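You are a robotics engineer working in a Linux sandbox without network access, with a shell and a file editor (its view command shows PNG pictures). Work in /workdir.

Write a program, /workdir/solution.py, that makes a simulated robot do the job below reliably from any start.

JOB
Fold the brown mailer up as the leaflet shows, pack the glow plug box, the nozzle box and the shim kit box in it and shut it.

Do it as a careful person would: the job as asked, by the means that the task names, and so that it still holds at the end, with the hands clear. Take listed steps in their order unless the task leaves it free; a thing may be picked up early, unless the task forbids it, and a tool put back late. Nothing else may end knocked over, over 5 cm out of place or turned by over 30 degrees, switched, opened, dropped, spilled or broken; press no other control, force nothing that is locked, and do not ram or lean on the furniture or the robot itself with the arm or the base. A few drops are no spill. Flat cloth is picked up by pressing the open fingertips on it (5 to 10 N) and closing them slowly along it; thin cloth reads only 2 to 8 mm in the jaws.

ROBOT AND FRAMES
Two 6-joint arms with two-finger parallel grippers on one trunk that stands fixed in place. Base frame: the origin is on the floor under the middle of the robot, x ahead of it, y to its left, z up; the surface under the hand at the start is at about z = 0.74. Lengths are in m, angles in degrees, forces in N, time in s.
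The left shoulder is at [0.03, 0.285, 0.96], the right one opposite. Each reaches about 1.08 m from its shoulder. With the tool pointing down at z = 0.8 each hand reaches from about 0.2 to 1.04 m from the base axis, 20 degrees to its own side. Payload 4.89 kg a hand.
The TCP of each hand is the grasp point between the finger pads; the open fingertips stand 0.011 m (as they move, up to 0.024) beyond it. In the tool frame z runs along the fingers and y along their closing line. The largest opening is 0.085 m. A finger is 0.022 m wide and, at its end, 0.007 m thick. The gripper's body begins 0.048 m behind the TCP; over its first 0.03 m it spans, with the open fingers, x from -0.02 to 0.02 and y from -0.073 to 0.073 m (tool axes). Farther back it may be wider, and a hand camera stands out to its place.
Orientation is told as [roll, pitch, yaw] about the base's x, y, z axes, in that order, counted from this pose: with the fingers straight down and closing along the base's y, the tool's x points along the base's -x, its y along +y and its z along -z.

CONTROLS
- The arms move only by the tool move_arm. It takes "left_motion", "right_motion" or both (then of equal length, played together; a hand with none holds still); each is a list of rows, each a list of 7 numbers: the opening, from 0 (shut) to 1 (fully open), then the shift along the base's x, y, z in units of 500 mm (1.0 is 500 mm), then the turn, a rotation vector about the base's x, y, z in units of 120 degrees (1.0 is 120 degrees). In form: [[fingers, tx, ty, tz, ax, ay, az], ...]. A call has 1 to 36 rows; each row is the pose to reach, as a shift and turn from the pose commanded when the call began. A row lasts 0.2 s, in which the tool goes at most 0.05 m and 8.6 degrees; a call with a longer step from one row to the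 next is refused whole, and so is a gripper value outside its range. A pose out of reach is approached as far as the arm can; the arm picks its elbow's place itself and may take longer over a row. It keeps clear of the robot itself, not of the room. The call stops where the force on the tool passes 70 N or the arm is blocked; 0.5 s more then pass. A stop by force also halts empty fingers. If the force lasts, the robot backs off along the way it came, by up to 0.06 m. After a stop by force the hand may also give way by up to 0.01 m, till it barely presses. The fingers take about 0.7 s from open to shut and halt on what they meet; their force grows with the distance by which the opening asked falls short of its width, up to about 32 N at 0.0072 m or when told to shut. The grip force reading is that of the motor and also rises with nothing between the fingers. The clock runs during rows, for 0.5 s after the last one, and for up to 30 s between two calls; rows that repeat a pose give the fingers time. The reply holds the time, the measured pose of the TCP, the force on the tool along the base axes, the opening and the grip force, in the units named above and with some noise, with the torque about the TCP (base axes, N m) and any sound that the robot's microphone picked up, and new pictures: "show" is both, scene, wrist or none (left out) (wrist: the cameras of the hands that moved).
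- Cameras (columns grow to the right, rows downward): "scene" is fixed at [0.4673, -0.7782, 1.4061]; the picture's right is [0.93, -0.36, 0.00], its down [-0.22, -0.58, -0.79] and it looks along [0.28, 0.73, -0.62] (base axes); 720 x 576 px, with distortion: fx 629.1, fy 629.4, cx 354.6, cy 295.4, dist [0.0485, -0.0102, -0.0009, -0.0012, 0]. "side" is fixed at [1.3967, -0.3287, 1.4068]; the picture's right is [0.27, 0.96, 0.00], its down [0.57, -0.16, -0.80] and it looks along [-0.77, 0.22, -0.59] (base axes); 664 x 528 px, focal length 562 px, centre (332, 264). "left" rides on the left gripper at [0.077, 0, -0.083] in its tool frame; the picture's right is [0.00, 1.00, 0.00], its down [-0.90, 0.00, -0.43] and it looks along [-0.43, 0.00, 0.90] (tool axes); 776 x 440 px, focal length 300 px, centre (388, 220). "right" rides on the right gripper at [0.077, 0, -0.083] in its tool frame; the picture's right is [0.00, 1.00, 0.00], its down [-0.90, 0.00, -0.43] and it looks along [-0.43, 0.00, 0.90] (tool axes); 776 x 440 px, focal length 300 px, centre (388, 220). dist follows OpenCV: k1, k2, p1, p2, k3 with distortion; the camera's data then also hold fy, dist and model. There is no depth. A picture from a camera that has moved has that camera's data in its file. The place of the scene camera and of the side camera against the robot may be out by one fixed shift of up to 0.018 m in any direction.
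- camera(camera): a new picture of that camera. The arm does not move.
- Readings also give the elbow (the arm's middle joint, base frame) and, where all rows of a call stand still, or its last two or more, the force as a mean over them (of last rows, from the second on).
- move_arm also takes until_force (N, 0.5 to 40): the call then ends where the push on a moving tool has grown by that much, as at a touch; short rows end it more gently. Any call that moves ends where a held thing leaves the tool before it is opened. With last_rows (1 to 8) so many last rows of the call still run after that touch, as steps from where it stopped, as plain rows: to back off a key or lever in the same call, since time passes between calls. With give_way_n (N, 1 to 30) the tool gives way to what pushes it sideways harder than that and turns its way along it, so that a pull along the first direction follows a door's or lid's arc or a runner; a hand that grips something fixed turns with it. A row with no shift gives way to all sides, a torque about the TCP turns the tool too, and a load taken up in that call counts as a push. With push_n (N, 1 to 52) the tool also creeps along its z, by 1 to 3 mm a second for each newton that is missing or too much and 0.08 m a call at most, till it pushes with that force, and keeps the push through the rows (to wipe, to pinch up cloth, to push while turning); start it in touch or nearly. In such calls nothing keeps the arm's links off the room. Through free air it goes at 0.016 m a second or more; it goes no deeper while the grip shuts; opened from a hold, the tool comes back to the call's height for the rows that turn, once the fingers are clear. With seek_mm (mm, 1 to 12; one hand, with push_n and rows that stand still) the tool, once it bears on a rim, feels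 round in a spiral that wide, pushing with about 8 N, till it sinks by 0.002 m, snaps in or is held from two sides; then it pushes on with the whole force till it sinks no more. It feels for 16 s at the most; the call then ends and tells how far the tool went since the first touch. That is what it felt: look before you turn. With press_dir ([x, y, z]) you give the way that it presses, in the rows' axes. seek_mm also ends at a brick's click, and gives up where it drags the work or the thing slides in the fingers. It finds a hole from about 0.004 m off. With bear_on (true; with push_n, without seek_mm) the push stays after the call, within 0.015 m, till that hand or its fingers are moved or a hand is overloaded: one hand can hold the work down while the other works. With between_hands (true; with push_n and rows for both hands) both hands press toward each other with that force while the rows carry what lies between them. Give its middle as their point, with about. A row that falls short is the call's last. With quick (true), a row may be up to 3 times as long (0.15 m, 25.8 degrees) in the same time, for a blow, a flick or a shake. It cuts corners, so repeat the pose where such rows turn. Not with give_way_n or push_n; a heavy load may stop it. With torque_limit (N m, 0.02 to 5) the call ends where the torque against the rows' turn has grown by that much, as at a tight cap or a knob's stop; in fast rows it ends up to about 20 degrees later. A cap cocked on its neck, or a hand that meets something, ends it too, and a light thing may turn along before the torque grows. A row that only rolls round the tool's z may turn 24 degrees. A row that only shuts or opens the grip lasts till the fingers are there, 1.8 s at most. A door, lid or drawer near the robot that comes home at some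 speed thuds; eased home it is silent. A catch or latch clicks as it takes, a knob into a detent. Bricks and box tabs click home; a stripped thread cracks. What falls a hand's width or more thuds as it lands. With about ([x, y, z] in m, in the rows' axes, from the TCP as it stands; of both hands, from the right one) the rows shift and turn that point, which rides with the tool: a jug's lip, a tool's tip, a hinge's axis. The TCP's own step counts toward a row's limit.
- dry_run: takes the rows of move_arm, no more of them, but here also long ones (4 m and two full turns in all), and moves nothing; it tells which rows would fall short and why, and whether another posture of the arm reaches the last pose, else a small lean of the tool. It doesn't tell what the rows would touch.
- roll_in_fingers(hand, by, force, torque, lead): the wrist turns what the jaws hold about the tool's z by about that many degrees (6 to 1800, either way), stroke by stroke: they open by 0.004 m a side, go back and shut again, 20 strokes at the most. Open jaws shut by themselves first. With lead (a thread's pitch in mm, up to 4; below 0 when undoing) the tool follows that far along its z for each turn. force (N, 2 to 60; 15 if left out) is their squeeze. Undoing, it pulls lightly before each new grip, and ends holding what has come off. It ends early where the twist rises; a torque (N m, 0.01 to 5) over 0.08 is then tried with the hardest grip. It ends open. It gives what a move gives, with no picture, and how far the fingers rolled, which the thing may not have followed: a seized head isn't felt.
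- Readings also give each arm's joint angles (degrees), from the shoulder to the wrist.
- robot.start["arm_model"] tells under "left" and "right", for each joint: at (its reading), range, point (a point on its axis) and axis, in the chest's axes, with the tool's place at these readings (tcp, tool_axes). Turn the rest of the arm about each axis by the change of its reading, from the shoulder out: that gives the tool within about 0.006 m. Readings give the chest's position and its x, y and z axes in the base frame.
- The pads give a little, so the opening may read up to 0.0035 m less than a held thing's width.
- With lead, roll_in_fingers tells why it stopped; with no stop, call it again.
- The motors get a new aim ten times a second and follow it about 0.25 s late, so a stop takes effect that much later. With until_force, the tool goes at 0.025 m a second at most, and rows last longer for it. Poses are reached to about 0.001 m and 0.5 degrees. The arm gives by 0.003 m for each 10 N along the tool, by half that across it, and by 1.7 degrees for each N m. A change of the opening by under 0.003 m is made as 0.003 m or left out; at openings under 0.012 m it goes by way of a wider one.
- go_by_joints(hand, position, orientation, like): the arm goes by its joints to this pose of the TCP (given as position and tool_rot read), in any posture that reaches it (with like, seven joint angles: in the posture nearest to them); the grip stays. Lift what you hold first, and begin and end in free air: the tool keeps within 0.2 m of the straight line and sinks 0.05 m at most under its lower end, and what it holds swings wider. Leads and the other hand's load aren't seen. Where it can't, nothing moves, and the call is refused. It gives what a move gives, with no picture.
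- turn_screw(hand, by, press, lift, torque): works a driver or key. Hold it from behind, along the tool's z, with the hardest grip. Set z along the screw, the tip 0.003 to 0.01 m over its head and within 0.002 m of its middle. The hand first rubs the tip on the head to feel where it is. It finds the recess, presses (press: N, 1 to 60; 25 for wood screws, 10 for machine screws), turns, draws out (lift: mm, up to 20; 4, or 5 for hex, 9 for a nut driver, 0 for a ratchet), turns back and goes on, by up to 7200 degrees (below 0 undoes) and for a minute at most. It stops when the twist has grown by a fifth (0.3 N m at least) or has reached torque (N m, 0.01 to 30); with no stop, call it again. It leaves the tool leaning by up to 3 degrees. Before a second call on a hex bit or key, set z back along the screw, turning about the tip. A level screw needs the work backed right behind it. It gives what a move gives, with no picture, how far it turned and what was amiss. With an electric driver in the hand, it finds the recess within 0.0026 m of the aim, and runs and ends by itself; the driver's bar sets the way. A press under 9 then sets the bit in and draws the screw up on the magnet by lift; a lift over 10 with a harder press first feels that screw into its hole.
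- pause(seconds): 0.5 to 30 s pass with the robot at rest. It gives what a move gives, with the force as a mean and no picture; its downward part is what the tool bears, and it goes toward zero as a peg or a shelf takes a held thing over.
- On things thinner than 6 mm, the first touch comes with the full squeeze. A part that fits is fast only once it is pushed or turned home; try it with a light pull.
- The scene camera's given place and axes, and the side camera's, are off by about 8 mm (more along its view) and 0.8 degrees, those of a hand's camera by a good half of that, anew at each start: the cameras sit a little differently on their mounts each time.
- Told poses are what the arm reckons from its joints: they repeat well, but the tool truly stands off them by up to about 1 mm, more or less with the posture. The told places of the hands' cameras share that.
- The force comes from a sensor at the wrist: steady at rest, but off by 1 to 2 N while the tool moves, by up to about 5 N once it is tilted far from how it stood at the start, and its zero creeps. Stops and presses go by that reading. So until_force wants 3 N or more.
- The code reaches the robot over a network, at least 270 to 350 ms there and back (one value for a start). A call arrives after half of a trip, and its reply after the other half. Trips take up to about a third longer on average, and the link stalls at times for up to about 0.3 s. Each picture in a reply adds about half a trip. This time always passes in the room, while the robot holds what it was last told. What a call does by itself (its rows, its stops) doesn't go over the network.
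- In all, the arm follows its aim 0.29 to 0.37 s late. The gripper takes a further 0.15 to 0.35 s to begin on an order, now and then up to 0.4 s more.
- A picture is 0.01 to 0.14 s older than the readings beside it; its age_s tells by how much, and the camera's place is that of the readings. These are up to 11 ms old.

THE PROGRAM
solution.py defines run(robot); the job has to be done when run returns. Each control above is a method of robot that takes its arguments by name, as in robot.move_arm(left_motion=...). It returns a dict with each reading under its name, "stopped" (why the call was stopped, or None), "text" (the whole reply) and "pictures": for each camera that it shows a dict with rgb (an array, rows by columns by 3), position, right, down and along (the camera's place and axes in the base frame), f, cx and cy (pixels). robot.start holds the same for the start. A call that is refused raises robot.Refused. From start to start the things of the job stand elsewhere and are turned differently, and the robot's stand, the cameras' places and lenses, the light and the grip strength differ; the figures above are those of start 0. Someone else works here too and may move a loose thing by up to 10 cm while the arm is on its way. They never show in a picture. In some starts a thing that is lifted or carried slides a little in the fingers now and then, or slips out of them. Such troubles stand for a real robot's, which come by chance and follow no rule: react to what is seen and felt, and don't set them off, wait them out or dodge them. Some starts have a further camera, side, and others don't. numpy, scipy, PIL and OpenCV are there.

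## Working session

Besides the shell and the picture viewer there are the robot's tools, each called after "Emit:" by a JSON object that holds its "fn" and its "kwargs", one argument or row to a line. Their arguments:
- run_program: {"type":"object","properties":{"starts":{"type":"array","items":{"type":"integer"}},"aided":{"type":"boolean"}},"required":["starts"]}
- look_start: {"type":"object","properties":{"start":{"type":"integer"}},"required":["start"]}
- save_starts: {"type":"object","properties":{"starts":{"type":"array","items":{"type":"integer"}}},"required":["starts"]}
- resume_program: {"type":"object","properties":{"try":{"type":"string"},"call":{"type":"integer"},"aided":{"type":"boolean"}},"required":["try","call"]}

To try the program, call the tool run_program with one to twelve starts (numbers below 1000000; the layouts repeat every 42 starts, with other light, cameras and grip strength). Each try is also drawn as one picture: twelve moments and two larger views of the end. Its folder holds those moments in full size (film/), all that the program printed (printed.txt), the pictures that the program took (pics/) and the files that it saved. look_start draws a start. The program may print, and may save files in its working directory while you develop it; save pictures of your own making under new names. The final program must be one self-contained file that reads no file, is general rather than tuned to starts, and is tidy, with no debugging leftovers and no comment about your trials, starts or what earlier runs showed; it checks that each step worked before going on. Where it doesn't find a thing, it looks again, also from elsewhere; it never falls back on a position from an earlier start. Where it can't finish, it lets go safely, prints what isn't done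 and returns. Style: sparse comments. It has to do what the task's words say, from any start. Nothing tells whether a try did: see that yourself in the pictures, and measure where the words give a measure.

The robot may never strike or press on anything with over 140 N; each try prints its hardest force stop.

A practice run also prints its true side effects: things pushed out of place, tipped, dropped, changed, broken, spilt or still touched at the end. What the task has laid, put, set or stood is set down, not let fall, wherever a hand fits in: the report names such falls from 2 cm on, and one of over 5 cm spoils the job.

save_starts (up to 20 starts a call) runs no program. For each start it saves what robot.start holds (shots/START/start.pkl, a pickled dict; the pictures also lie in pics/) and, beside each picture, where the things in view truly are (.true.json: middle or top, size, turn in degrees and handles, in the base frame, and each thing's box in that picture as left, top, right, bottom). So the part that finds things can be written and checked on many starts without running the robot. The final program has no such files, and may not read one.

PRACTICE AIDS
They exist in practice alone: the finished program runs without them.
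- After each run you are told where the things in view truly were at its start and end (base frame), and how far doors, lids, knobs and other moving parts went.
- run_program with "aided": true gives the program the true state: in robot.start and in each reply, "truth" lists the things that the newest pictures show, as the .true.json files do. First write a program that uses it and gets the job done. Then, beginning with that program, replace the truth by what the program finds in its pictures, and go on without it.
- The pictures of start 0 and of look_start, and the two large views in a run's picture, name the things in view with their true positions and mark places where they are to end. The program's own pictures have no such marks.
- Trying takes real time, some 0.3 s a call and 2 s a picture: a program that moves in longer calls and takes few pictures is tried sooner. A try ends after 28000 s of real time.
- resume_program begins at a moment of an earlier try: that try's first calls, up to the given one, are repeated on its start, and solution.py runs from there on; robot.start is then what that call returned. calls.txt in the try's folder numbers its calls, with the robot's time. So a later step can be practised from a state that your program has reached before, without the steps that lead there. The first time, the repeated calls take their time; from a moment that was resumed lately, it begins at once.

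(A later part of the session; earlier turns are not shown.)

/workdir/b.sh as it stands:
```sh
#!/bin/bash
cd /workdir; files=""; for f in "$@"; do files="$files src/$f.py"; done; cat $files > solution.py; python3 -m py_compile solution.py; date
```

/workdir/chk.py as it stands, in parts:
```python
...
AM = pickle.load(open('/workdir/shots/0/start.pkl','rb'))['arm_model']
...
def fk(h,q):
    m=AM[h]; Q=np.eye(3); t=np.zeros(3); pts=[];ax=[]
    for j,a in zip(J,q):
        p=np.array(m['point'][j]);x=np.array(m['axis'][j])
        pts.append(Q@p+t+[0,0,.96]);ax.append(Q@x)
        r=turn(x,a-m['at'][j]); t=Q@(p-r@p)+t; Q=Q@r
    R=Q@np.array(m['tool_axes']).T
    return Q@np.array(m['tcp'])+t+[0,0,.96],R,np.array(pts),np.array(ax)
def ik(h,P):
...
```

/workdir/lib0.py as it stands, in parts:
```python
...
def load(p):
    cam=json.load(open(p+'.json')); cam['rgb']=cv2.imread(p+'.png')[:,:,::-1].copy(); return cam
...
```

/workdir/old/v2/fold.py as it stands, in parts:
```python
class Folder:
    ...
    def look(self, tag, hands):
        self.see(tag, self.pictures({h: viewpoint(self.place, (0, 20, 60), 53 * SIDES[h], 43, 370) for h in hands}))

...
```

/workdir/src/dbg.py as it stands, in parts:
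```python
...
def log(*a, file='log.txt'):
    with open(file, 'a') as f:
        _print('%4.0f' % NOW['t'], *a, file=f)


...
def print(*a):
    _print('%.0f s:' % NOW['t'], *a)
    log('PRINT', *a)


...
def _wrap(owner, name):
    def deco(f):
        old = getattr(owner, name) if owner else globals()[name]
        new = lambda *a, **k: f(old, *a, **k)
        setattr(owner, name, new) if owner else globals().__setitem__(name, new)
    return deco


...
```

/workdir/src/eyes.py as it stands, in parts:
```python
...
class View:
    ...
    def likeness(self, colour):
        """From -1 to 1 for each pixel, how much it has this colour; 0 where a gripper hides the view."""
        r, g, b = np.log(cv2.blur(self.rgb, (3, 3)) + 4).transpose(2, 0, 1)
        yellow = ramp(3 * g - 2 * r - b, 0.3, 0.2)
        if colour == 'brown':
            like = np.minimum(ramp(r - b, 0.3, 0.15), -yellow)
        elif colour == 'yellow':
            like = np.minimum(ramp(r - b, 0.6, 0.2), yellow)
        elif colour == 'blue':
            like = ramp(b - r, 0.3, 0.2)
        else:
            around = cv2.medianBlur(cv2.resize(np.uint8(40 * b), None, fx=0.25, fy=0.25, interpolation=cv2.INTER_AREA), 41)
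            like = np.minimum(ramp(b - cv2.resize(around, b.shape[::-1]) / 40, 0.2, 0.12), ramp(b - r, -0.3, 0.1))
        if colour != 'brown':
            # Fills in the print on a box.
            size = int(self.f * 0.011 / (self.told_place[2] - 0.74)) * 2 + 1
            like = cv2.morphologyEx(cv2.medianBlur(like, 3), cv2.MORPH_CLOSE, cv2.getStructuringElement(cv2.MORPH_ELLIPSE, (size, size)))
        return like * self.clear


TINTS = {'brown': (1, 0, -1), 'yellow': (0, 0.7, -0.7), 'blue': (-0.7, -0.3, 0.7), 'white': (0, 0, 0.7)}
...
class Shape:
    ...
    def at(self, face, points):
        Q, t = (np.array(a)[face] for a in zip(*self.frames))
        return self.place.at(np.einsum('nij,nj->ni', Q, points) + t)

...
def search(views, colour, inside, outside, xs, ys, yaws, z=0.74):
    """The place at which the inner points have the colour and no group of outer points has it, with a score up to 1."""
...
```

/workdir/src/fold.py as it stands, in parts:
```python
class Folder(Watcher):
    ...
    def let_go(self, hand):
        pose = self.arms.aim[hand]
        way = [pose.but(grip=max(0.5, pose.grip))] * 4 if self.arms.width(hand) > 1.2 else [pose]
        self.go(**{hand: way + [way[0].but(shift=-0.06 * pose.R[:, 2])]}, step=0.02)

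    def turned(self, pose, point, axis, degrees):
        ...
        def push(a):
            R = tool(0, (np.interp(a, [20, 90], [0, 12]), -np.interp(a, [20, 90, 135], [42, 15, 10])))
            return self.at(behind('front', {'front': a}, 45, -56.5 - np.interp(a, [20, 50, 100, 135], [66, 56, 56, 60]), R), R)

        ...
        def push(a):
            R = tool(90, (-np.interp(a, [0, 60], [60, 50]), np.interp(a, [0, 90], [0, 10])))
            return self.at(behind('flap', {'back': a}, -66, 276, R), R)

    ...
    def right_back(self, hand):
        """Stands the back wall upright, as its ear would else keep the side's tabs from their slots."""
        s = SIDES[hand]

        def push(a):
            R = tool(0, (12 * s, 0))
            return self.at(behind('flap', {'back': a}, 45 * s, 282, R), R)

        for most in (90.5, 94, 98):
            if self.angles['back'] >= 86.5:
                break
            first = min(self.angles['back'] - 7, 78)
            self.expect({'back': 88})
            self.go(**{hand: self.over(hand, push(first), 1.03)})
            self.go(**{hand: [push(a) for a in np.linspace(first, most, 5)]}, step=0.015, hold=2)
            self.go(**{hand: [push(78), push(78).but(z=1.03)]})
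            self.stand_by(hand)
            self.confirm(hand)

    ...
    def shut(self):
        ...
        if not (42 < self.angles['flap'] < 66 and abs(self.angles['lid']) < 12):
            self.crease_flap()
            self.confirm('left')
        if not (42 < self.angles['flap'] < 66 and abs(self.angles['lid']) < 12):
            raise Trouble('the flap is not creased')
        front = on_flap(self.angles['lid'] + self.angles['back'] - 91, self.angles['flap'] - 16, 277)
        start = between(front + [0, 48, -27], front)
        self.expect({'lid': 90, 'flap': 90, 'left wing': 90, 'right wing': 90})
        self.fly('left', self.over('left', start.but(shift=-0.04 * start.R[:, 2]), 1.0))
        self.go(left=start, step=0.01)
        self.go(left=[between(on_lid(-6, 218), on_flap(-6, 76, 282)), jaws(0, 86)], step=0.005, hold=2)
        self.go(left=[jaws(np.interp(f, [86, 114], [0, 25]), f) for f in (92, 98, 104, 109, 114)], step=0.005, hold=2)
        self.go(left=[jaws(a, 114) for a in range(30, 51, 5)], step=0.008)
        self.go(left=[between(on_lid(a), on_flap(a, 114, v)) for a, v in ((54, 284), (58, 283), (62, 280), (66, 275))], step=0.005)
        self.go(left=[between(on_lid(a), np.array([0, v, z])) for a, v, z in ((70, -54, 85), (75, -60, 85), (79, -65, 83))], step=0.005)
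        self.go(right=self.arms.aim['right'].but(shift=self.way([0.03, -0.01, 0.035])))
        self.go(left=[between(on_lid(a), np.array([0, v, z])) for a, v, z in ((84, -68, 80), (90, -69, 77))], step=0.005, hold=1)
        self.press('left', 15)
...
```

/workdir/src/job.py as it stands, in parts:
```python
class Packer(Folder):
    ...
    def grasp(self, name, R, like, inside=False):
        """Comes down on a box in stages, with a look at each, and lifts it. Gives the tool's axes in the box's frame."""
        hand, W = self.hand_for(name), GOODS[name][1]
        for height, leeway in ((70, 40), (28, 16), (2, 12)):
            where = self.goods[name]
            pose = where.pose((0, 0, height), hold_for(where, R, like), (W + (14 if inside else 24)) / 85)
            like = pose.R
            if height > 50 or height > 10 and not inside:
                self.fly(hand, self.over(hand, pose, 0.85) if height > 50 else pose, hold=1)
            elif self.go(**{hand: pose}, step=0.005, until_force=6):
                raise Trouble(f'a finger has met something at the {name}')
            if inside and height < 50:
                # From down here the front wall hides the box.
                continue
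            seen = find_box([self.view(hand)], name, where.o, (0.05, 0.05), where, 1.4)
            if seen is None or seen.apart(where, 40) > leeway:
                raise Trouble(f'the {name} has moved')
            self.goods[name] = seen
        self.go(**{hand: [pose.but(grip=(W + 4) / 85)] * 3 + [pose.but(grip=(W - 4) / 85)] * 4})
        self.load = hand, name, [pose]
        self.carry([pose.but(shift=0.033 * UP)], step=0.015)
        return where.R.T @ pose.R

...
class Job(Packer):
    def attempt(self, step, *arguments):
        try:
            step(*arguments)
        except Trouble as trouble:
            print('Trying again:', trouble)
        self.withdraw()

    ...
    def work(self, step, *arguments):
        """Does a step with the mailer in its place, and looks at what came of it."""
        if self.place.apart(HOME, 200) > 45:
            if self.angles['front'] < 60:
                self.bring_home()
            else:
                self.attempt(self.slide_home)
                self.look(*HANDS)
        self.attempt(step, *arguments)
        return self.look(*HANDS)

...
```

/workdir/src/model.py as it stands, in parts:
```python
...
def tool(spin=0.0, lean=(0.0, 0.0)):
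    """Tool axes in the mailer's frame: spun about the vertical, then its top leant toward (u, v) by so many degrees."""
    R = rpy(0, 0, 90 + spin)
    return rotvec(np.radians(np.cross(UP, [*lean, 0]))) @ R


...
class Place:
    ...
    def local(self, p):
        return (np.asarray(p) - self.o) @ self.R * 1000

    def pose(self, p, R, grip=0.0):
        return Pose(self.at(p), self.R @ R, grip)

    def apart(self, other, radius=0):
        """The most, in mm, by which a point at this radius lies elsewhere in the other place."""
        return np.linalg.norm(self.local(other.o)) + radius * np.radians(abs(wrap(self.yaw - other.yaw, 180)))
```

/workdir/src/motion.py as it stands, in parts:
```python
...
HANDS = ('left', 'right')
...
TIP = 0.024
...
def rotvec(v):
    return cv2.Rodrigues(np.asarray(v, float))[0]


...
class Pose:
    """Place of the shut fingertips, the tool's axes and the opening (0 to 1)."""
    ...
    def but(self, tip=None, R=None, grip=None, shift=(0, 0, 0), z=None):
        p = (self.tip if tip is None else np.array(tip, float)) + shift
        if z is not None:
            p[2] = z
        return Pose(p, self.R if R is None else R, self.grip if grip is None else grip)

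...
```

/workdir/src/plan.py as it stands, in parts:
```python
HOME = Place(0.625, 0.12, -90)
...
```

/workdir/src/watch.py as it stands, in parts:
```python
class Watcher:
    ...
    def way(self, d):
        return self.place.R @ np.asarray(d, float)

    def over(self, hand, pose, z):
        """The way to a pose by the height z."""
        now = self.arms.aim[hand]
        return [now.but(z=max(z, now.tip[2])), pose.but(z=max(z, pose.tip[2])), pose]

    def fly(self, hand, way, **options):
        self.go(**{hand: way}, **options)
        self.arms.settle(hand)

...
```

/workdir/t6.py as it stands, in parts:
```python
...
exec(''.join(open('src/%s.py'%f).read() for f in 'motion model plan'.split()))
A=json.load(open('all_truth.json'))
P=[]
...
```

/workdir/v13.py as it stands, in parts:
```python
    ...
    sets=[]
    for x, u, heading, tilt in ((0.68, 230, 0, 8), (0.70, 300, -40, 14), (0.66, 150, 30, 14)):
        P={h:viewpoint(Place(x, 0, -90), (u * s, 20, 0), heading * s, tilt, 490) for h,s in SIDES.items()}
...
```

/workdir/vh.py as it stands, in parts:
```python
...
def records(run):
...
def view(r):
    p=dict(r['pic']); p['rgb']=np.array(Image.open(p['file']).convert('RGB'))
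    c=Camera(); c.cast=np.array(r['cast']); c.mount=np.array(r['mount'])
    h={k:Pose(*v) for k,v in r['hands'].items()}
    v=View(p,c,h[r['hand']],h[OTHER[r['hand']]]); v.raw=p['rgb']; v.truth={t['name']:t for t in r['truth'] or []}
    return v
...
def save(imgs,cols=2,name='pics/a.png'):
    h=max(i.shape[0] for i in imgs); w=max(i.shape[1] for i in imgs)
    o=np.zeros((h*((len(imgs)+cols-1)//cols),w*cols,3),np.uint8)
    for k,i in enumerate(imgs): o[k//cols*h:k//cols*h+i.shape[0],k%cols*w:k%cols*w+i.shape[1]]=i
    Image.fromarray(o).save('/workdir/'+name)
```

```bash
cd /workdir && cat > t8.py <<'E'
"""reach margins per call from trace.pkl (written by t4.py)"""
from chk import *
from itertools import groupby
import sys
trace,marks=pickle.load(open('trace.pkl','rb')); marks=dict(marks)
lim=float(sys.argv[1]) if len(sys.argv)>1 else 50
def margin(h,P):
    q,e=ik(h,P); _,_,pts,ax=fk(h,q)
    a=ax[1]; pl=lambda v:v-(v@a)*a
    l1,l2=np.linalg.norm(pl(pts[2]-pts[1])),np.linalg.norm(pl(pts[3]-pts[2]))
    return 1000*(l1+l2-np.linalg.norm(pl(pts[3]-pts[1])))-e,q
print(AM['left']['range'])
for n,rows in groupby(trace,key=lambda t:t[0]):
    rows=list(rows); K=max(r[1] for r in rows)
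    ms=[(margin(r[2],Pose(r[3]+TIP*r[4][:,2],r[4],r[5])),r) for r in rows if r[1]%3==0 or r[1]==K]
    (m,q),r=min(ms,key=lambda t:t[0][0])
    if m<lim: print(n,marks.get(n),r[2],'row',r[1],'/',K,'margin %.0f'%m,'elbow %.0f'%q[2],(1000*r[3]).round())
E
python3 t4.py 24 | tail -12; python3 t8.py 50
```

```text
   set glow plug box [0.8, 0.44, 0.74]
   set shim kit box [0.623, 0.129, 0.743]
   pull nozzle box [0.607, -0.452, 0.74] [0.039, 0.145, 0.0]
   set nozzle box [0.623, 0.129, 0.759]
   set glow plug box [0.609, 0.129, 0.776]
The mailer is folded, packed and shut.
time 848.0999999999949 calls 323
203 work/pack/grasp 11: w1(0.74,-0.47,1.07) 12: w1(0.74,-0.47,1.07)
204 work/pack/grasp 2: w1(0.74,-0.47,1.03)
205 work/pack/grasp 3: w1(0.74,-0.47,1.01) 5: w1(0.74,-0.47,1.00)
206 work/pack/grasp 3: w1(0.74,-0.47,1.00) 6: w1(0.74,-0.47,1.00)
207 pack/grasp/carry 2: w1(0.74,-0.47,1.03)
[[-170.0, 170.0], [-95.0, 112.0], [0.0, 0.0], [2.0, 164.0], [-66.0, 273.0], [-170.0, 170.0], [-175.0, 175.0]]
135 work/fold_side/right_back right row 9 / 11 margin 18 elbow 24 [ 786.   81. 1023.]
136 work/fold_side/right_back right row 0 / 10 margin 38 elbow 35 [786.  81. 963.]
137 work/fold_side/right_back right row 3 / 3 margin 42 elbow 37 [ 740.   80. 1053.]
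138 fold_side/right_back/stand_by right row 0 / 11 margin 42 elbow 37 [ 740.   80. 1053.]
310 close/work/shut left row 9 / 9 margin 24 elbow 28 [724. 130. 996.]
311 close/work/shut left row 0 / 3 margin 32 elbow 32 [719. 130. 987.]
312 close/work/shut left row 6 / 12 margin 24 elbow 28 [684. 130. 935.]
```

```bash
cd /workdir && grep -h "out of reach\|leant" runs/041_*/moves.txt runs/045_*/moves.txt | cut -c1-330 | head; echo; for d in runs/041_* runs/045_*; do python3 - $d <<'E'
import sys,re
d=sys.argv[1]; xs=[];ys=[];bk=[]
for l in open(d+'/log.txt'):
    m=re.search(r'LOOK v\d+ (\S+) \((\d+),(\d+),([-\d.]+)\)',l)
    if m: xs.append(int(m[2])); ys.append(int(m[3]))
rb=[re.search(r'[LR]\[\s*(\S+)\s+(\S+)\s+(\S+)\]',l) for l in open(d+'/moves.txt') if '/right_back ' in l]
print(d[5:],'x',min(xs),max(xs),'y',min(ys),max(ys),'right_back v max',max([float(m[2]) for m in rb if m]+[0]),len(rb)//3)
E
done
```

```text
 935 #384 close/shut L[ -1.9  92.5 259.3] F[-0.8  0.6 -0.1] w55.2 r[ 93.3 -47.9  76.4] F[-0.1  2.5 21.1] w0.0 STOP:the left hand fell short of its aim left hand out of reach, approached as far as the arm can: row 9 (row 9: joint 3 at its end (1 is at the shoulder); short by 0.003 m and 1.0 degrees)
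 937 #385 close/withdraw/let_go L[ -2.5  92.6 260.7] F[-0.9  0.5 -0.1] w55.2 r[ 93.2 -47.9  76.4] F[ 0.   2.5 21.7] w0.0 STOP:the left hand fell short of its aim left hand out of reach, approached as far as the arm can: row 5 (row 5: joint 3 at its end (1 is at the shoulder); short by 0.018 m and 0.0 degrees)
 939 #386 withdraw/let_go L[ -2.7  92.9 262.4] F[-0.5  0.5 -0.2] w55.2 r[ 93.2 -47.9  76.4] F[-0.1  2.3 21. ] w0.0 STOP:the left hand fell short of its aim left hand out of reach, approached as far as the arm can: row 5 (row 5: joint 3 at its end (1 is at the shoulder); short by 0.018 m and 0.0 degrees)

041_start46 x 624 630 y 114 120 right_back v max 157.7 1
041_start47 x 621 629 y 118 125 right_back v max 162.7 1
041_start48 x 622 633 y 123 130 right_back v max 160.9 1
041_start50 x 618 626 y 116 124 right_back v max 162.1 1
041_start51 x 620 627 y 125 130 right_back v max 158.5 1
041_start52 x 623 631 y 113 117 right_back v max 163.9 1
041_start53 x 615 626 y 116 124 right_back v max 159.3 1
041_start54 x 623 631 y 106 113 right_back v max 158.3 1
041_start56 x 621 628 y 106 113 right_back v max 163.4 1
041_start57 x 622 634 y 105 116 right_back v max 167.0 1
045_start58 x 621 628 y 113 122 right_back v max 120.8 1
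045_start59 x 617 627 y 115 121 right_back v max 160.0 1
045_start60 x 616 623 y 112 119 right_back v max 157.2 1
045_start61 x 616 626 y 117 124 right_back v max 158.1 1
045_start62 x 614 625 y 116 125 right_back v max 157.5 1
045_start63 x 620 628 y 116 125 right_back v max 154.6 1
045_start66 x 629 638 y 111 118 right_back v max 119.9 1
045_start68 x 622 630 y 116 123 right_back v max 152.7 1
045_start69 x 617 627 y 119 125 right_back v max 158.0 1
045_start70 x 617 626 y 112 119 right_back v max 121.2 1
045_start71 x 613 624 y 111 117 right_back v max 159.7 1
045_start72 x 627 636 y 108 114 right_back v max 153.2 1
```

```bash
cd /workdir && cat > v14.py <<'E'
from vh import *
import sys
imgs=[]
for run,n,col in [('045_start58',3,'blue'),('045_start69',3,'white'),('045_start62',9,'white'),('045_start63',266,'white')]:
    R=records(run); r=R[n]; v=view(r)
    L=v.likeness(col)
    imgs+=[v.raw, np.dstack([np.uint8((L+1)*127)]*3)]
    print(run,n,r['hand'],r['tag'],np.round(r['cast'],2))
save(imgs)
E
python3 v14.py; grep -h BOX runs/045_start63/log.txt | sed -n 1,14p | cut -c1-150;  grep -h BOX runs/045_start62/log.txt | sed -n 1,8p | cut -c1-150
```

```text
045_start58 3 right bring_home/survey/overviews [1.  1.  0.8]
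045_start69 3 right bring_home/survey/overviews [0.9 0.9 0.8]
045_start62 9 right bring_home/park/grasp [1.1 1.  0.9]
045_start63 266 right fill/pack/grasp [1.1 1.1 1. ]
   3 BOX v2 bring_home/survey nozz (651,-414,130.5) 0.65+1.00 err[-0.3  2.2 -0.5]
   3 BOX v2 bring_home/survey shim (809,-325,168.5) 0.88+1.00 err[1.9 2.3 0.5]
   3 BOX v2 bring_home/survey glow (701,271,130.9) 0.82+1.00 err[ 1.4 -3.3 -0.1]
  10 BOX v5 bring_home/park/grasp glow (702,275,131.2) 1.00+1.00 err[-1.6 -0.5  0.2]
  12 BOX v7 bring_home/park/grasp glow (703,273,131.1) 0.94+1.00 err[ 1.  -0.6  0.1]
  15 BOX v9 bring_home/park/grasp glow (703,273,131.1) 0.86+1.00 err[ 1.1 -0.3  0.1]
  43 BOX v21 bring_home/survey glow (767,428,2.3) 0.90+0.78 err[-2.3 -2.4  2.3]
 650 BOX v262 fill/pack/grasp shim (812,-323,168.5) 0.43+1.00 err[-0.6 -0.4  0.5]
 652 BOX v264 fill/pack/grasp shim (812,-323,168.5) 0.28+0.93 err[-0.6 -0.3  0.5]
 654 BOX v266 fill/pack/grasp shim None 0.09+0.86 true(811,-323,168.0) z0.748 tilt 0 VISION MISS
 666 BOX v271 fill/is_packed shim None 0.15+0.34 true(811,-323,168.0) z0.748 tilt 0
 674 BOX v275 pack/seek/survey shim (811,-322,168.4) 0.94+1.00 err[ 0.3 -0.7  0.4]
 682 BOX v279 fill/pack/grasp shim (812,-323,168.5) 0.42+1.00 err[-0.5 -0.3  0.5]
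 684 BOX v281 fill/pack/grasp shim (812,-323,168.5) 0.28+0.93 err[-0.8 -0.1  0.5]
   3 BOX v2 bring_home/survey nozz (748,-342,52.8) 0.84+0.91 err[ 1.5 -0.7 -0.2]
   3 BOX v2 bring_home/survey shim (560,-235,107.3) 1.00+1.00 err[-1.2 -2.8  0.3]
   3 BOX v2 bring_home/survey glow (674,314,84.7) 0.89+1.00 err[-1.2 -3.1 -0.3]
  11 BOX v5 bring_home/park/grasp shim (556,-236,107.3) 0.97+1.00 err[-1.   0.9  0.3]
  13 BOX v7 bring_home/park/grasp shim (556,-237,107.2) 0.64+1.00 err[-1.6  1.4  0.2]
  15 BOX v9 bring_home/park/grasp shim None 0.35+0.68 true(557,-235,107.0) z0.748 tilt 0 VISION MISS
  35 BOX v17 bring_home/park/grasp shim (557,-237,107.5) 0.97+0.98 err[-1.4  0.8  0.5]
  37 BOX v19 bring_home/park/grasp shim (556,-237,107.1) 0.61+1.00 err[-1.4  1.1  0.1]
```

View /workdir/pics/a.png

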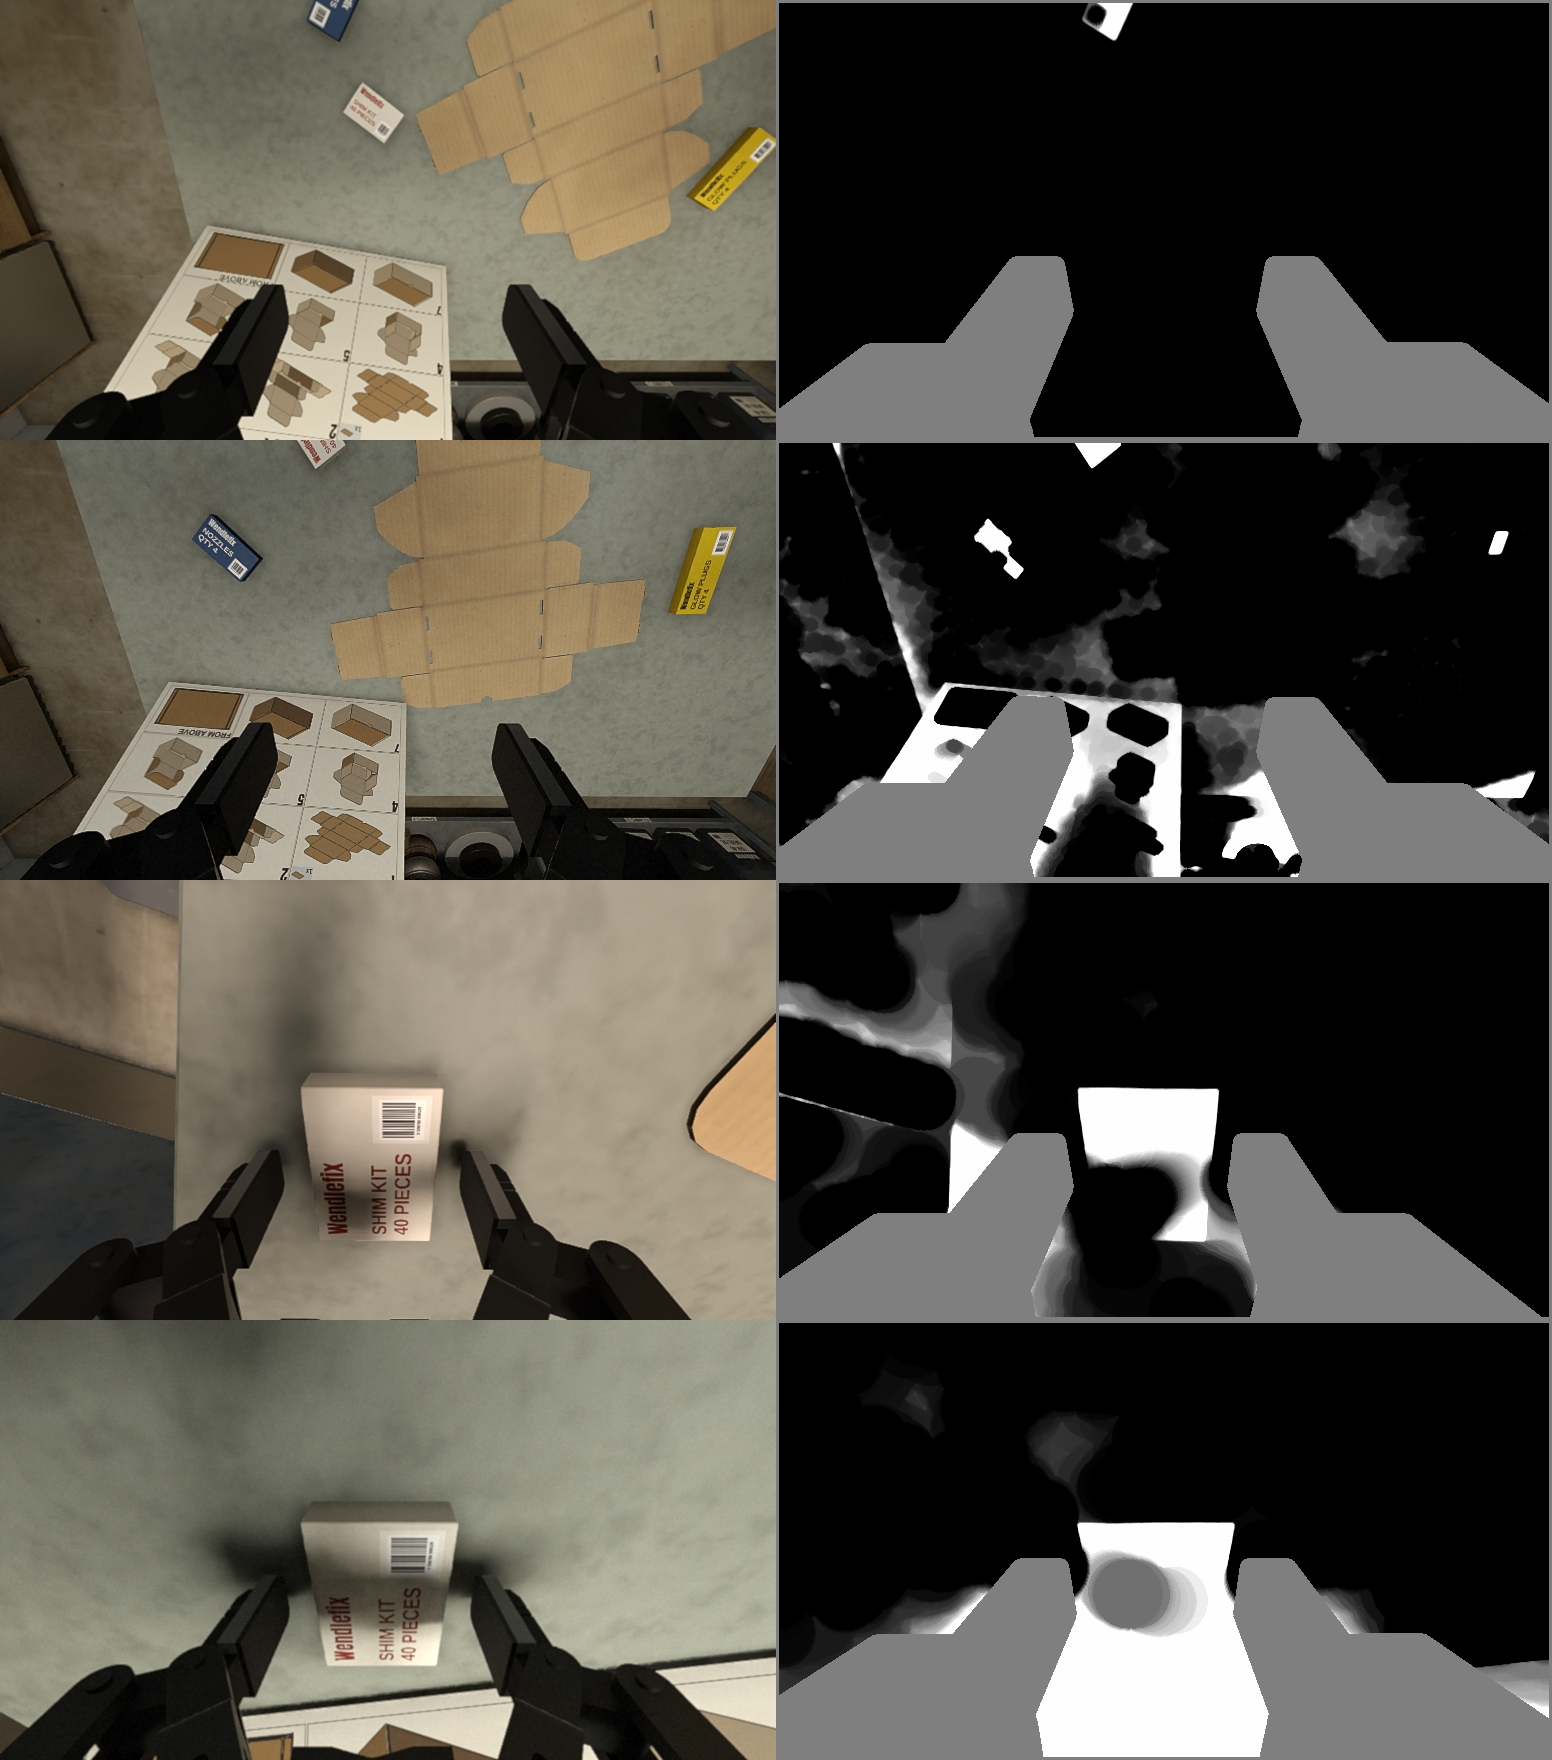

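```bash
cd /workdir && python3 - <<'E'
import re,json
T=json.load(open('all_truth.json'))
print(sorted(round(t[k]['centre'][0],3) for t in T.values() for k in ('nozzle box','shim kit box','glow plug box') if k in t)[:8])
def sub(f,a,b):
    s=open('src/'+f+'.py').read(); assert s.count(a)==1,(f,a,s.count(a)); open('src/'+f+'.py','w').write(s.replace(a,b))
sub('watch',"((0.68, 230, 0, 8), (0.70, 300, -40, 14), (0.66, 150, 30, 14))","((0.68, 230, 0, 8), (0.57, 270, 0, 8), (0.70, 300, -40, 14), (0.66, 150, 30, 14))")
sub('eyes',"""cv2.getStructuringElement(cv2.MORPH_ELLIPSE, (size, size)))
        return like * self.clear""","""cv2.getStructuringElement(cv2.MORPH_ELLIPSE, (size, size)))
        if colour == 'white':
            like = np.minimum(like, -self.likeness('blue'))
        return like * self.clear""")
sub('job',"(0.05, 0.05), where, 1.4)","(0.05, 0.05), where, 1.0)")
sub('job',"""        if self.place.apart(HOME, 200) > 45:
""","""        stretch = HOME.local(self.place.o) @ (0.3, 1, 0) if self.angles['back'] > 60 else 0
        if self.place.apart(HOME, 200) > 45 or stretch > 15:
""")
sub('fold',"""        self.go(**{hand: way + [way[0].but(shift=-0.06 * pose.R[:, 2])]}, step=0.02)
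""","""        # A tool that leant away from the robot would run out of reach.
        R = rotvec([0, min(pose.R[0, 2], 0), 0]) @ pose.R
        self.go(**{hand: way + [way[0].but(shift=-0.06 * pose.R[:, 2], R=R)]}, step=0.02)
""")
sub('fold',"""            R = tool(0, (12 * s, 0))
""","""            R = tool(0, (12 * s, -8))
""")
sub('fold',"self.over(hand, push(first), 1.03)","self.over(hand, push(first), 1.02)")
sub('fold',"push(78).but(z=1.03)","push(78).but(z=1.02)")
sub('fold',"""        self.fly('left', self.over('left', start.but(shift=-0.04 * start.R[:, 2]), 1.0))
""","""        self.fly('left', [self.at((0, 35, 265), tool(-90), start.grip), start.but(shift=-0.04 * start.R[:, 2])])
""")
s=open('t8.py').read().replace(" if r[1]%3==0 or r[1]==K]","]"); open('t8.py','w').write(s)
E
python3 t4.py 24 | tail -8; python3 t8.py 70
```

```text
[0.49, 0.494, 0.494, 0.504, 0.509, 0.533, 0.536, 0.536]
   set glow plug box [0.609, 0.129, 0.776]
The mailer is folded, packed and shut.
time 847.8999999999949 calls 323
203 work/pack/grasp 11: w1(0.74,-0.47,1.07) 12: w1(0.74,-0.47,1.07)
204 work/pack/grasp 2: w1(0.74,-0.47,1.03)
205 work/pack/grasp 3: w1(0.74,-0.47,1.01) 5: w1(0.74,-0.47,1.00)
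206 work/pack/grasp 3: w1(0.74,-0.47,1.00) 6: w1(0.74,-0.47,1.00)
207 pack/grasp/carry 2: w1(0.74,-0.47,1.03)
[[-170.0, 170.0], [-95.0, 112.0], [0.0, 0.0], [2.0, 164.0], [-66.0, 273.0], [-170.0, 170.0], [-175.0, 175.0]]
31 bring_home/calibrate right row 15 / 16 margin 69 elbow 48 [679. 110. 987.]
135 work/fold_side/right_back right row 7 / 10 margin 40 elbow 36 [ 787.   81. 1043.]
136 work/fold_side/right_back right row 0 / 10 margin 67 elbow 47 [787.  81. 961.]
310 close/work/shut left row 9 / 9 margin 24 elbow 28 [724. 130. 996.]
311 close/work/shut left row 0 / 3 margin 32 elbow 32 [719. 130. 987.]
312 close/work/shut left row 6 / 12 margin 24 elbow 28 [684. 130. 935.]
```

```bash
cd /workdir && sed -i 's/start.but(shift=-0.04 \* start.R\[:, 2\])\])/start.but(shift=-0.025 * start.R[:, 2])])/' src/fold.py && grep -n "0.025 \* start" src/fold.py && cat > src/r3.py <<'E'


MOVES = {'fold_back': (0.03, -0.05, 10, True), 'fold_side': (0.02, 0.05, -12, True), 'fold_wing': (0.04, -0.06, 15, False), 'shut': (0.02, -0.0, 0, True)}


@_wrap(Job, 'work')
def _w_work(old, self, step, *a):
    global HOME
    if step.__name__ in MOVES:
        dx, dy, yaw, known = MOVES.pop(step.__name__)
        home = HOME
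        HOME = Place(home.o[0] + dx, home.o[1] + dy, home.yaw + yaw)
        print('INJECTED MOVE before', step.__name__)
        self.attempt(self.slide_home)
        HOME = home
        if known:
            self.look(*HANDS)
        else:
            self.place = HOME
    return old(self, step, *a)
E
./b.sh motion model plan eyes watch fold job dbg r3
```

```text
328:        self.fly('left', [self.at((0, 35, 265), tool(-90), start.grip), start.but(shift=-0.025 * start.R[:, 2])])
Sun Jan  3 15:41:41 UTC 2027
```

Emit:
{"fn": "run_program", "kwargs": {
  "starts": [66,69],
  "aided": true
}}

```text
start 66: the program ran to its end; ended at 1262 s after 520 calls; force stops 0; side effects: none; picture: runs/046_start66/film.png
truly, at the start (base frame, m): brown mailer middle [0.724, -0.039, 0.741], turned -95.0 degrees; glow plug box middle [0.883, 0.248, 0.748], turned 90.0 degrees; brown mailer inside top [0.728, -0.039, 0.743], turned -95.0 degrees; nozzle box middle [0.607, -0.452, 0.748], turned -140.0 degrees; shim kit box middle [0.858, -0.314, 0.748], turned 70.0 degrees; brown mailer right inner wall middle [0.704, -0.252, 0.741], turned to 0.0 degrees (shut 90.0, open 0.0); brown mailer left inner wall middle [0.744, 0.174, 0.741], turned to 0.0 degrees (shut 90.0, open 0.0); brown mailer right wall top middle [0.707, -0.213, 0.741], turned to 0.0 degrees (shut 90.0, open 0.0); brown mailer left wall top middle [0.74, 0.135, 0.741], turned to 0.0 degrees (shut 90.0, open 0.0); brown mailer left front ear middle [0.644, 0.09, 0.741], turned to -0.0 degrees (shut 90.0, open 0.0); brown mailer left outer wall middle [0.736, 0.096, 0.741], turned to -0.0 degrees (shut 90.0, open 0.0); brown mailer right outer wall middle [0.711, -0.173, 0.741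], turned to -0.0 degrees (shut 90.0, open 0.0); brown mailer right front ear middle [0.621, -0.15, 0.741], turned to -0.0 degrees (shut 90.0, open 0.0); brown mailer right back ear middle [0.804, -0.167, 0.741], turned to 0.0 degrees (shut 90.0, open 0.0); brown mailer left back ear middle [0.826, 0.072, 0.741], turned to 0.0 degrees (shut 90.0, open 0.0); brown mailer front wall middle [0.631, -0.03, 0.741], turned to 0.0 degrees (shut 90.0, open 0.0)
truly, at the end (base frame, m): brown mailer middle [0.625, 0.118, 0.741], turned -90.0 degrees; glow plug box middle [0.616, 0.118, 0.784], turned 89.0 degrees; brown mailer inside top [0.629, 0.118, 0.743], turned -90.0 degrees; nozzle box middle [0.623, 0.117, 0.767], turned 179.0 degrees; shim kit box middle [0.625, 0.117, 0.751], turned -1.0 degrees; brown mailer left wall top middle [0.626, 0.214, 0.814], turned to 92.8 degrees (shut 90.0, open 0.0); brown mailer right wall top middle [0.624, 0.023, 0.814], turned to 92.0 degrees (shut 90.0, open 0.0); brown mailer lid middle [0.625, 0.118, 0.812], turned to 91.4 degrees (shut 90.0, open 0.0); brown mailer left lid wing middle [0.627, 0.204, 0.785], turned to 93.4 degrees (shut 90.0, open 0.0); brown mailer left front ear middle [0.594, 0.214, 0.777], turned to 89.5 degrees (shut 90.0, open 0.0); brown mailer right lid wing middle [0.626, 0.031, 0.785], turned to 89.4 degrees (shut 90.0, open 0.0); brown mailer right front ear middle [0.593, 0.023, 0.777], turned to 89.5 degrees (shut 90.0, open 0.0); brown mailer left outer wall middle [0.626, 0.217, 0.778], turned to 89.6 degrees (shut 90.0, open 0.0); brown mailer left inner wall middle [0.626, 0.21, 0.778], turned to 86.6 degrees (shut 90.0, open 0.0); brown mailer right outer wall middle [0.624, 0.02, 0.778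], turned to 89.6 degrees (shut 90.0, open 0.0); brown mailer right inner wall middle [0.624, 0.027, 0.778], turned to 87.4 degrees (shut 90.0, open 0.0)
truly, parts that move: brown mailer right inner wall turns from 90 (shut) to 0 (open) degrees: 0 at the start, 0 to 99.5 on the way, 87.4 at the end; brown mailer left inner wall turns from 90 (shut) to 0 (open) degrees: 0 at the start, 0 to 108.9 on the way, 86.6 at the end; brown mailer right wall top turns from 90 (shut) to 0 (open) degrees: 0 at the start, -0.6 to 98.1 on the way, 92 at the end; brown mailer left wall top turns from 90 (shut) to 0 (open) degrees: 0 at the start, 0 to 99.2 on the way, 92.8 at the end; brown mailer left front ear turns from 90 (shut) to 0 (open) degrees: -0 at the start, -59.9 to 161.8 on the way, 89.5 at the end; brown mailer left outer wall turns from 90 (shut) to 0 (open) degrees: -0 at the start, -0 to 90.2 on the way, 89.6 at the end; brown mailer right outer wall turns from 90 (shut) to 0 (open) degrees: -0 at the start, -0 to 90.3 on the way, 89.6 at the end; brown mailer right front ear turns from 90 (shut) to 0 (open) degrees: -0 at the start, -59.9 to 161.6 on the way, 89.5 at the end
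189 s: INJECTED MOVE before fold_back
493 s: INJECTED MOVE before fold_side
954 s: INJECTED MOVE before fold_wing
992 s: Trying again: the front wall is not between the fingers
1132 s: INJECTED MOVE before shut
1261 s: The mailer is folded, packed and shut.

start 69: the program ran to its end; ended at 1431 s after 580 calls; force stops 0; side effects: none; picture: runs/046_start69/film.png
truly, at the start (base frame, m): brown mailer middle [0.765, -0.07, 0.741], turned 98.0 degrees; glow plug box middle [0.667, 0.244, 0.748], turned -179.0 degrees; brown mailer inside top [0.761, -0.071, 0.743], turned 98.0 degrees; nozzle box middle [0.636, -0.466, 0.748], turned 45.0 degrees; shim kit box middle [0.49, -0.327, 0.748], turned -147.0 degrees; brown mailer right inner wall middle [0.733, 0.142, 0.741], turned to 0.0 degrees (shut 90.0, open 0.0); brown mailer right wall top middle [0.739, 0.103, 0.741], turned to 0.0 degrees (shut 90.0, open 0.0); brown mailer right back ear middle [0.657, 0.035, 0.741], turned to -0.0 degrees (shut 90.0, open 0.0); brown mailer right outer wall middle [0.745, 0.064, 0.741], turned to -0.0 degrees (shut 90.0, open 0.0); brown mailer right lid wing middle [0.566, 0.016, 0.741], turned to 0.0 degrees (shut 90.0, open 0.0); brown mailer right front ear middle [0.838, 0.062, 0.741], turned to -0.0 degrees (shut 90.0, open 0.0); brown mailer left lid wing middle [0.6, -0.21, 0.741], turned to 0.0 degrees (shut 90.0, open 0.0); brown mailer back wall middle [0.673, -0.084, 0.741], turned to -0.0 degrees (shut 90.0, open 0.0); brown mailer lid middle [0.582, -0.097, 0.741], turned to 0.0 degrees (shut 90.0, open 0.0); brown mailer left back ear middle [0.692, -0.202, 0.741], turned to 0.0 degrees (shut 90.0, open 0.0); brown mailer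 front wall middle [0.857, -0.056, 0.741], turned to 0.0 degrees (shut 90.0, open 0.0)
truly, at the end (base frame, m): brown mailer middle [0.626, 0.12, 0.741], turned -91.0 degrees; glow plug box middle [0.618, 0.12, 0.784], turned 90.0 degrees; brown mailer inside top [0.63, 0.12, 0.743], turned -91.0 degrees; nozzle box middle [0.627, 0.12, 0.767], turned -1.0 degrees; shim kit box middle [0.628, 0.119, 0.751], turned 179.0 degrees; brown mailer left wall top middle [0.628, 0.215, 0.814], turned to 92.8 degrees (shut 90.0, open 0.0); brown mailer right wall top middle [0.625, 0.025, 0.814], turned to 93.8 degrees (shut 90.0, open 0.0); brown mailer lid middle [0.627, 0.12, 0.812], turned to 91.4 degrees (shut 90.0, open 0.0); brown mailer left lid wing middle [0.629, 0.207, 0.785], turned to 90.5 degrees (shut 90.0, open 0.0); brown mailer left front ear middle [0.596, 0.215, 0.777], turned to 89.5 degrees (shut 90.0, open 0.0); brown mailer right lid wing middle [0.627, 0.033, 0.785], turned to 89.7 degrees (shut 90.0, open 0.0); brown mailer right front ear middle [0.593, 0.025, 0.777], turned to 89.5 degrees (shut 90.0, open 0.0); brown mailer left outer wall middle [0.628, 0.218, 0.778], turned to 89.6 degrees (shut 90.0, open 0.0); brown mailer left inner wall middle [0.628, 0.211, 0.778], turned to 86.6 degrees (shut 90.0, open 0.0); brown mailer right outer wall middle [0.625, 0.021, 0.778], turned to 89.6 degrees (shut 90.0, open 0.0); brown mailer right inner wall middle [0.625, 0.028, 0.778], turned to 85.6 degrees (shut 90.0, open 0.0)
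truly, parts that move: brown mailer right inner wall turns from 90 (shut) to 0 (open) degrees: 0 at the start, 0 to 99.2 on the way, 85.6 at the end; brown mailer right wall top turns from 90 (shut) to 0 (open) degrees: 0 at the start, -0.6 to 99.2 on the way, 93.8 at the end; brown mailer right back ear turns from 90 (shut) to 0 (open) degrees: -0 at the start, -49.6 to 158.1 on the way, 89.5 at the end; brown mailer right outer wall turns from 90 (shut) to 0 (open) degrees: -0 at the start, -0 to 90.3 on the way, 89.6 at the end; brown mailer right lid wing turns from 90 (shut) to 0 (open) degrees: 0 at the start, 0 to 167.3 on the way, 89.7 at the end; brown mailer right front ear turns from 90 (shut) to 0 (open) degrees: -0 at the start, -61 to 160.8 on the way, 89.5 at the end; brown mailer left lid wing turns from 90 (shut) to 0 (open) degrees: 0 at the start, 0 to 168.1 on the way, 90.5 at the end; brown mailer back wall turns from 90 (shut) to 0 (open) degrees: -0 at the start, -0 to 154.6 on the way, 91 at the end
17 s: Trying again: the glow plug box has moved
317 s: INJECTED MOVE before fold_back
633 s: INJECTED MOVE before fold_side
1113 s: INJECTED MOVE before fold_wing
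1152 s: Trying again: the front wall is not between the fingers
1298 s: INJECTED MOVE before shut
1430 s: The mailer is folded, packed and shut.
```

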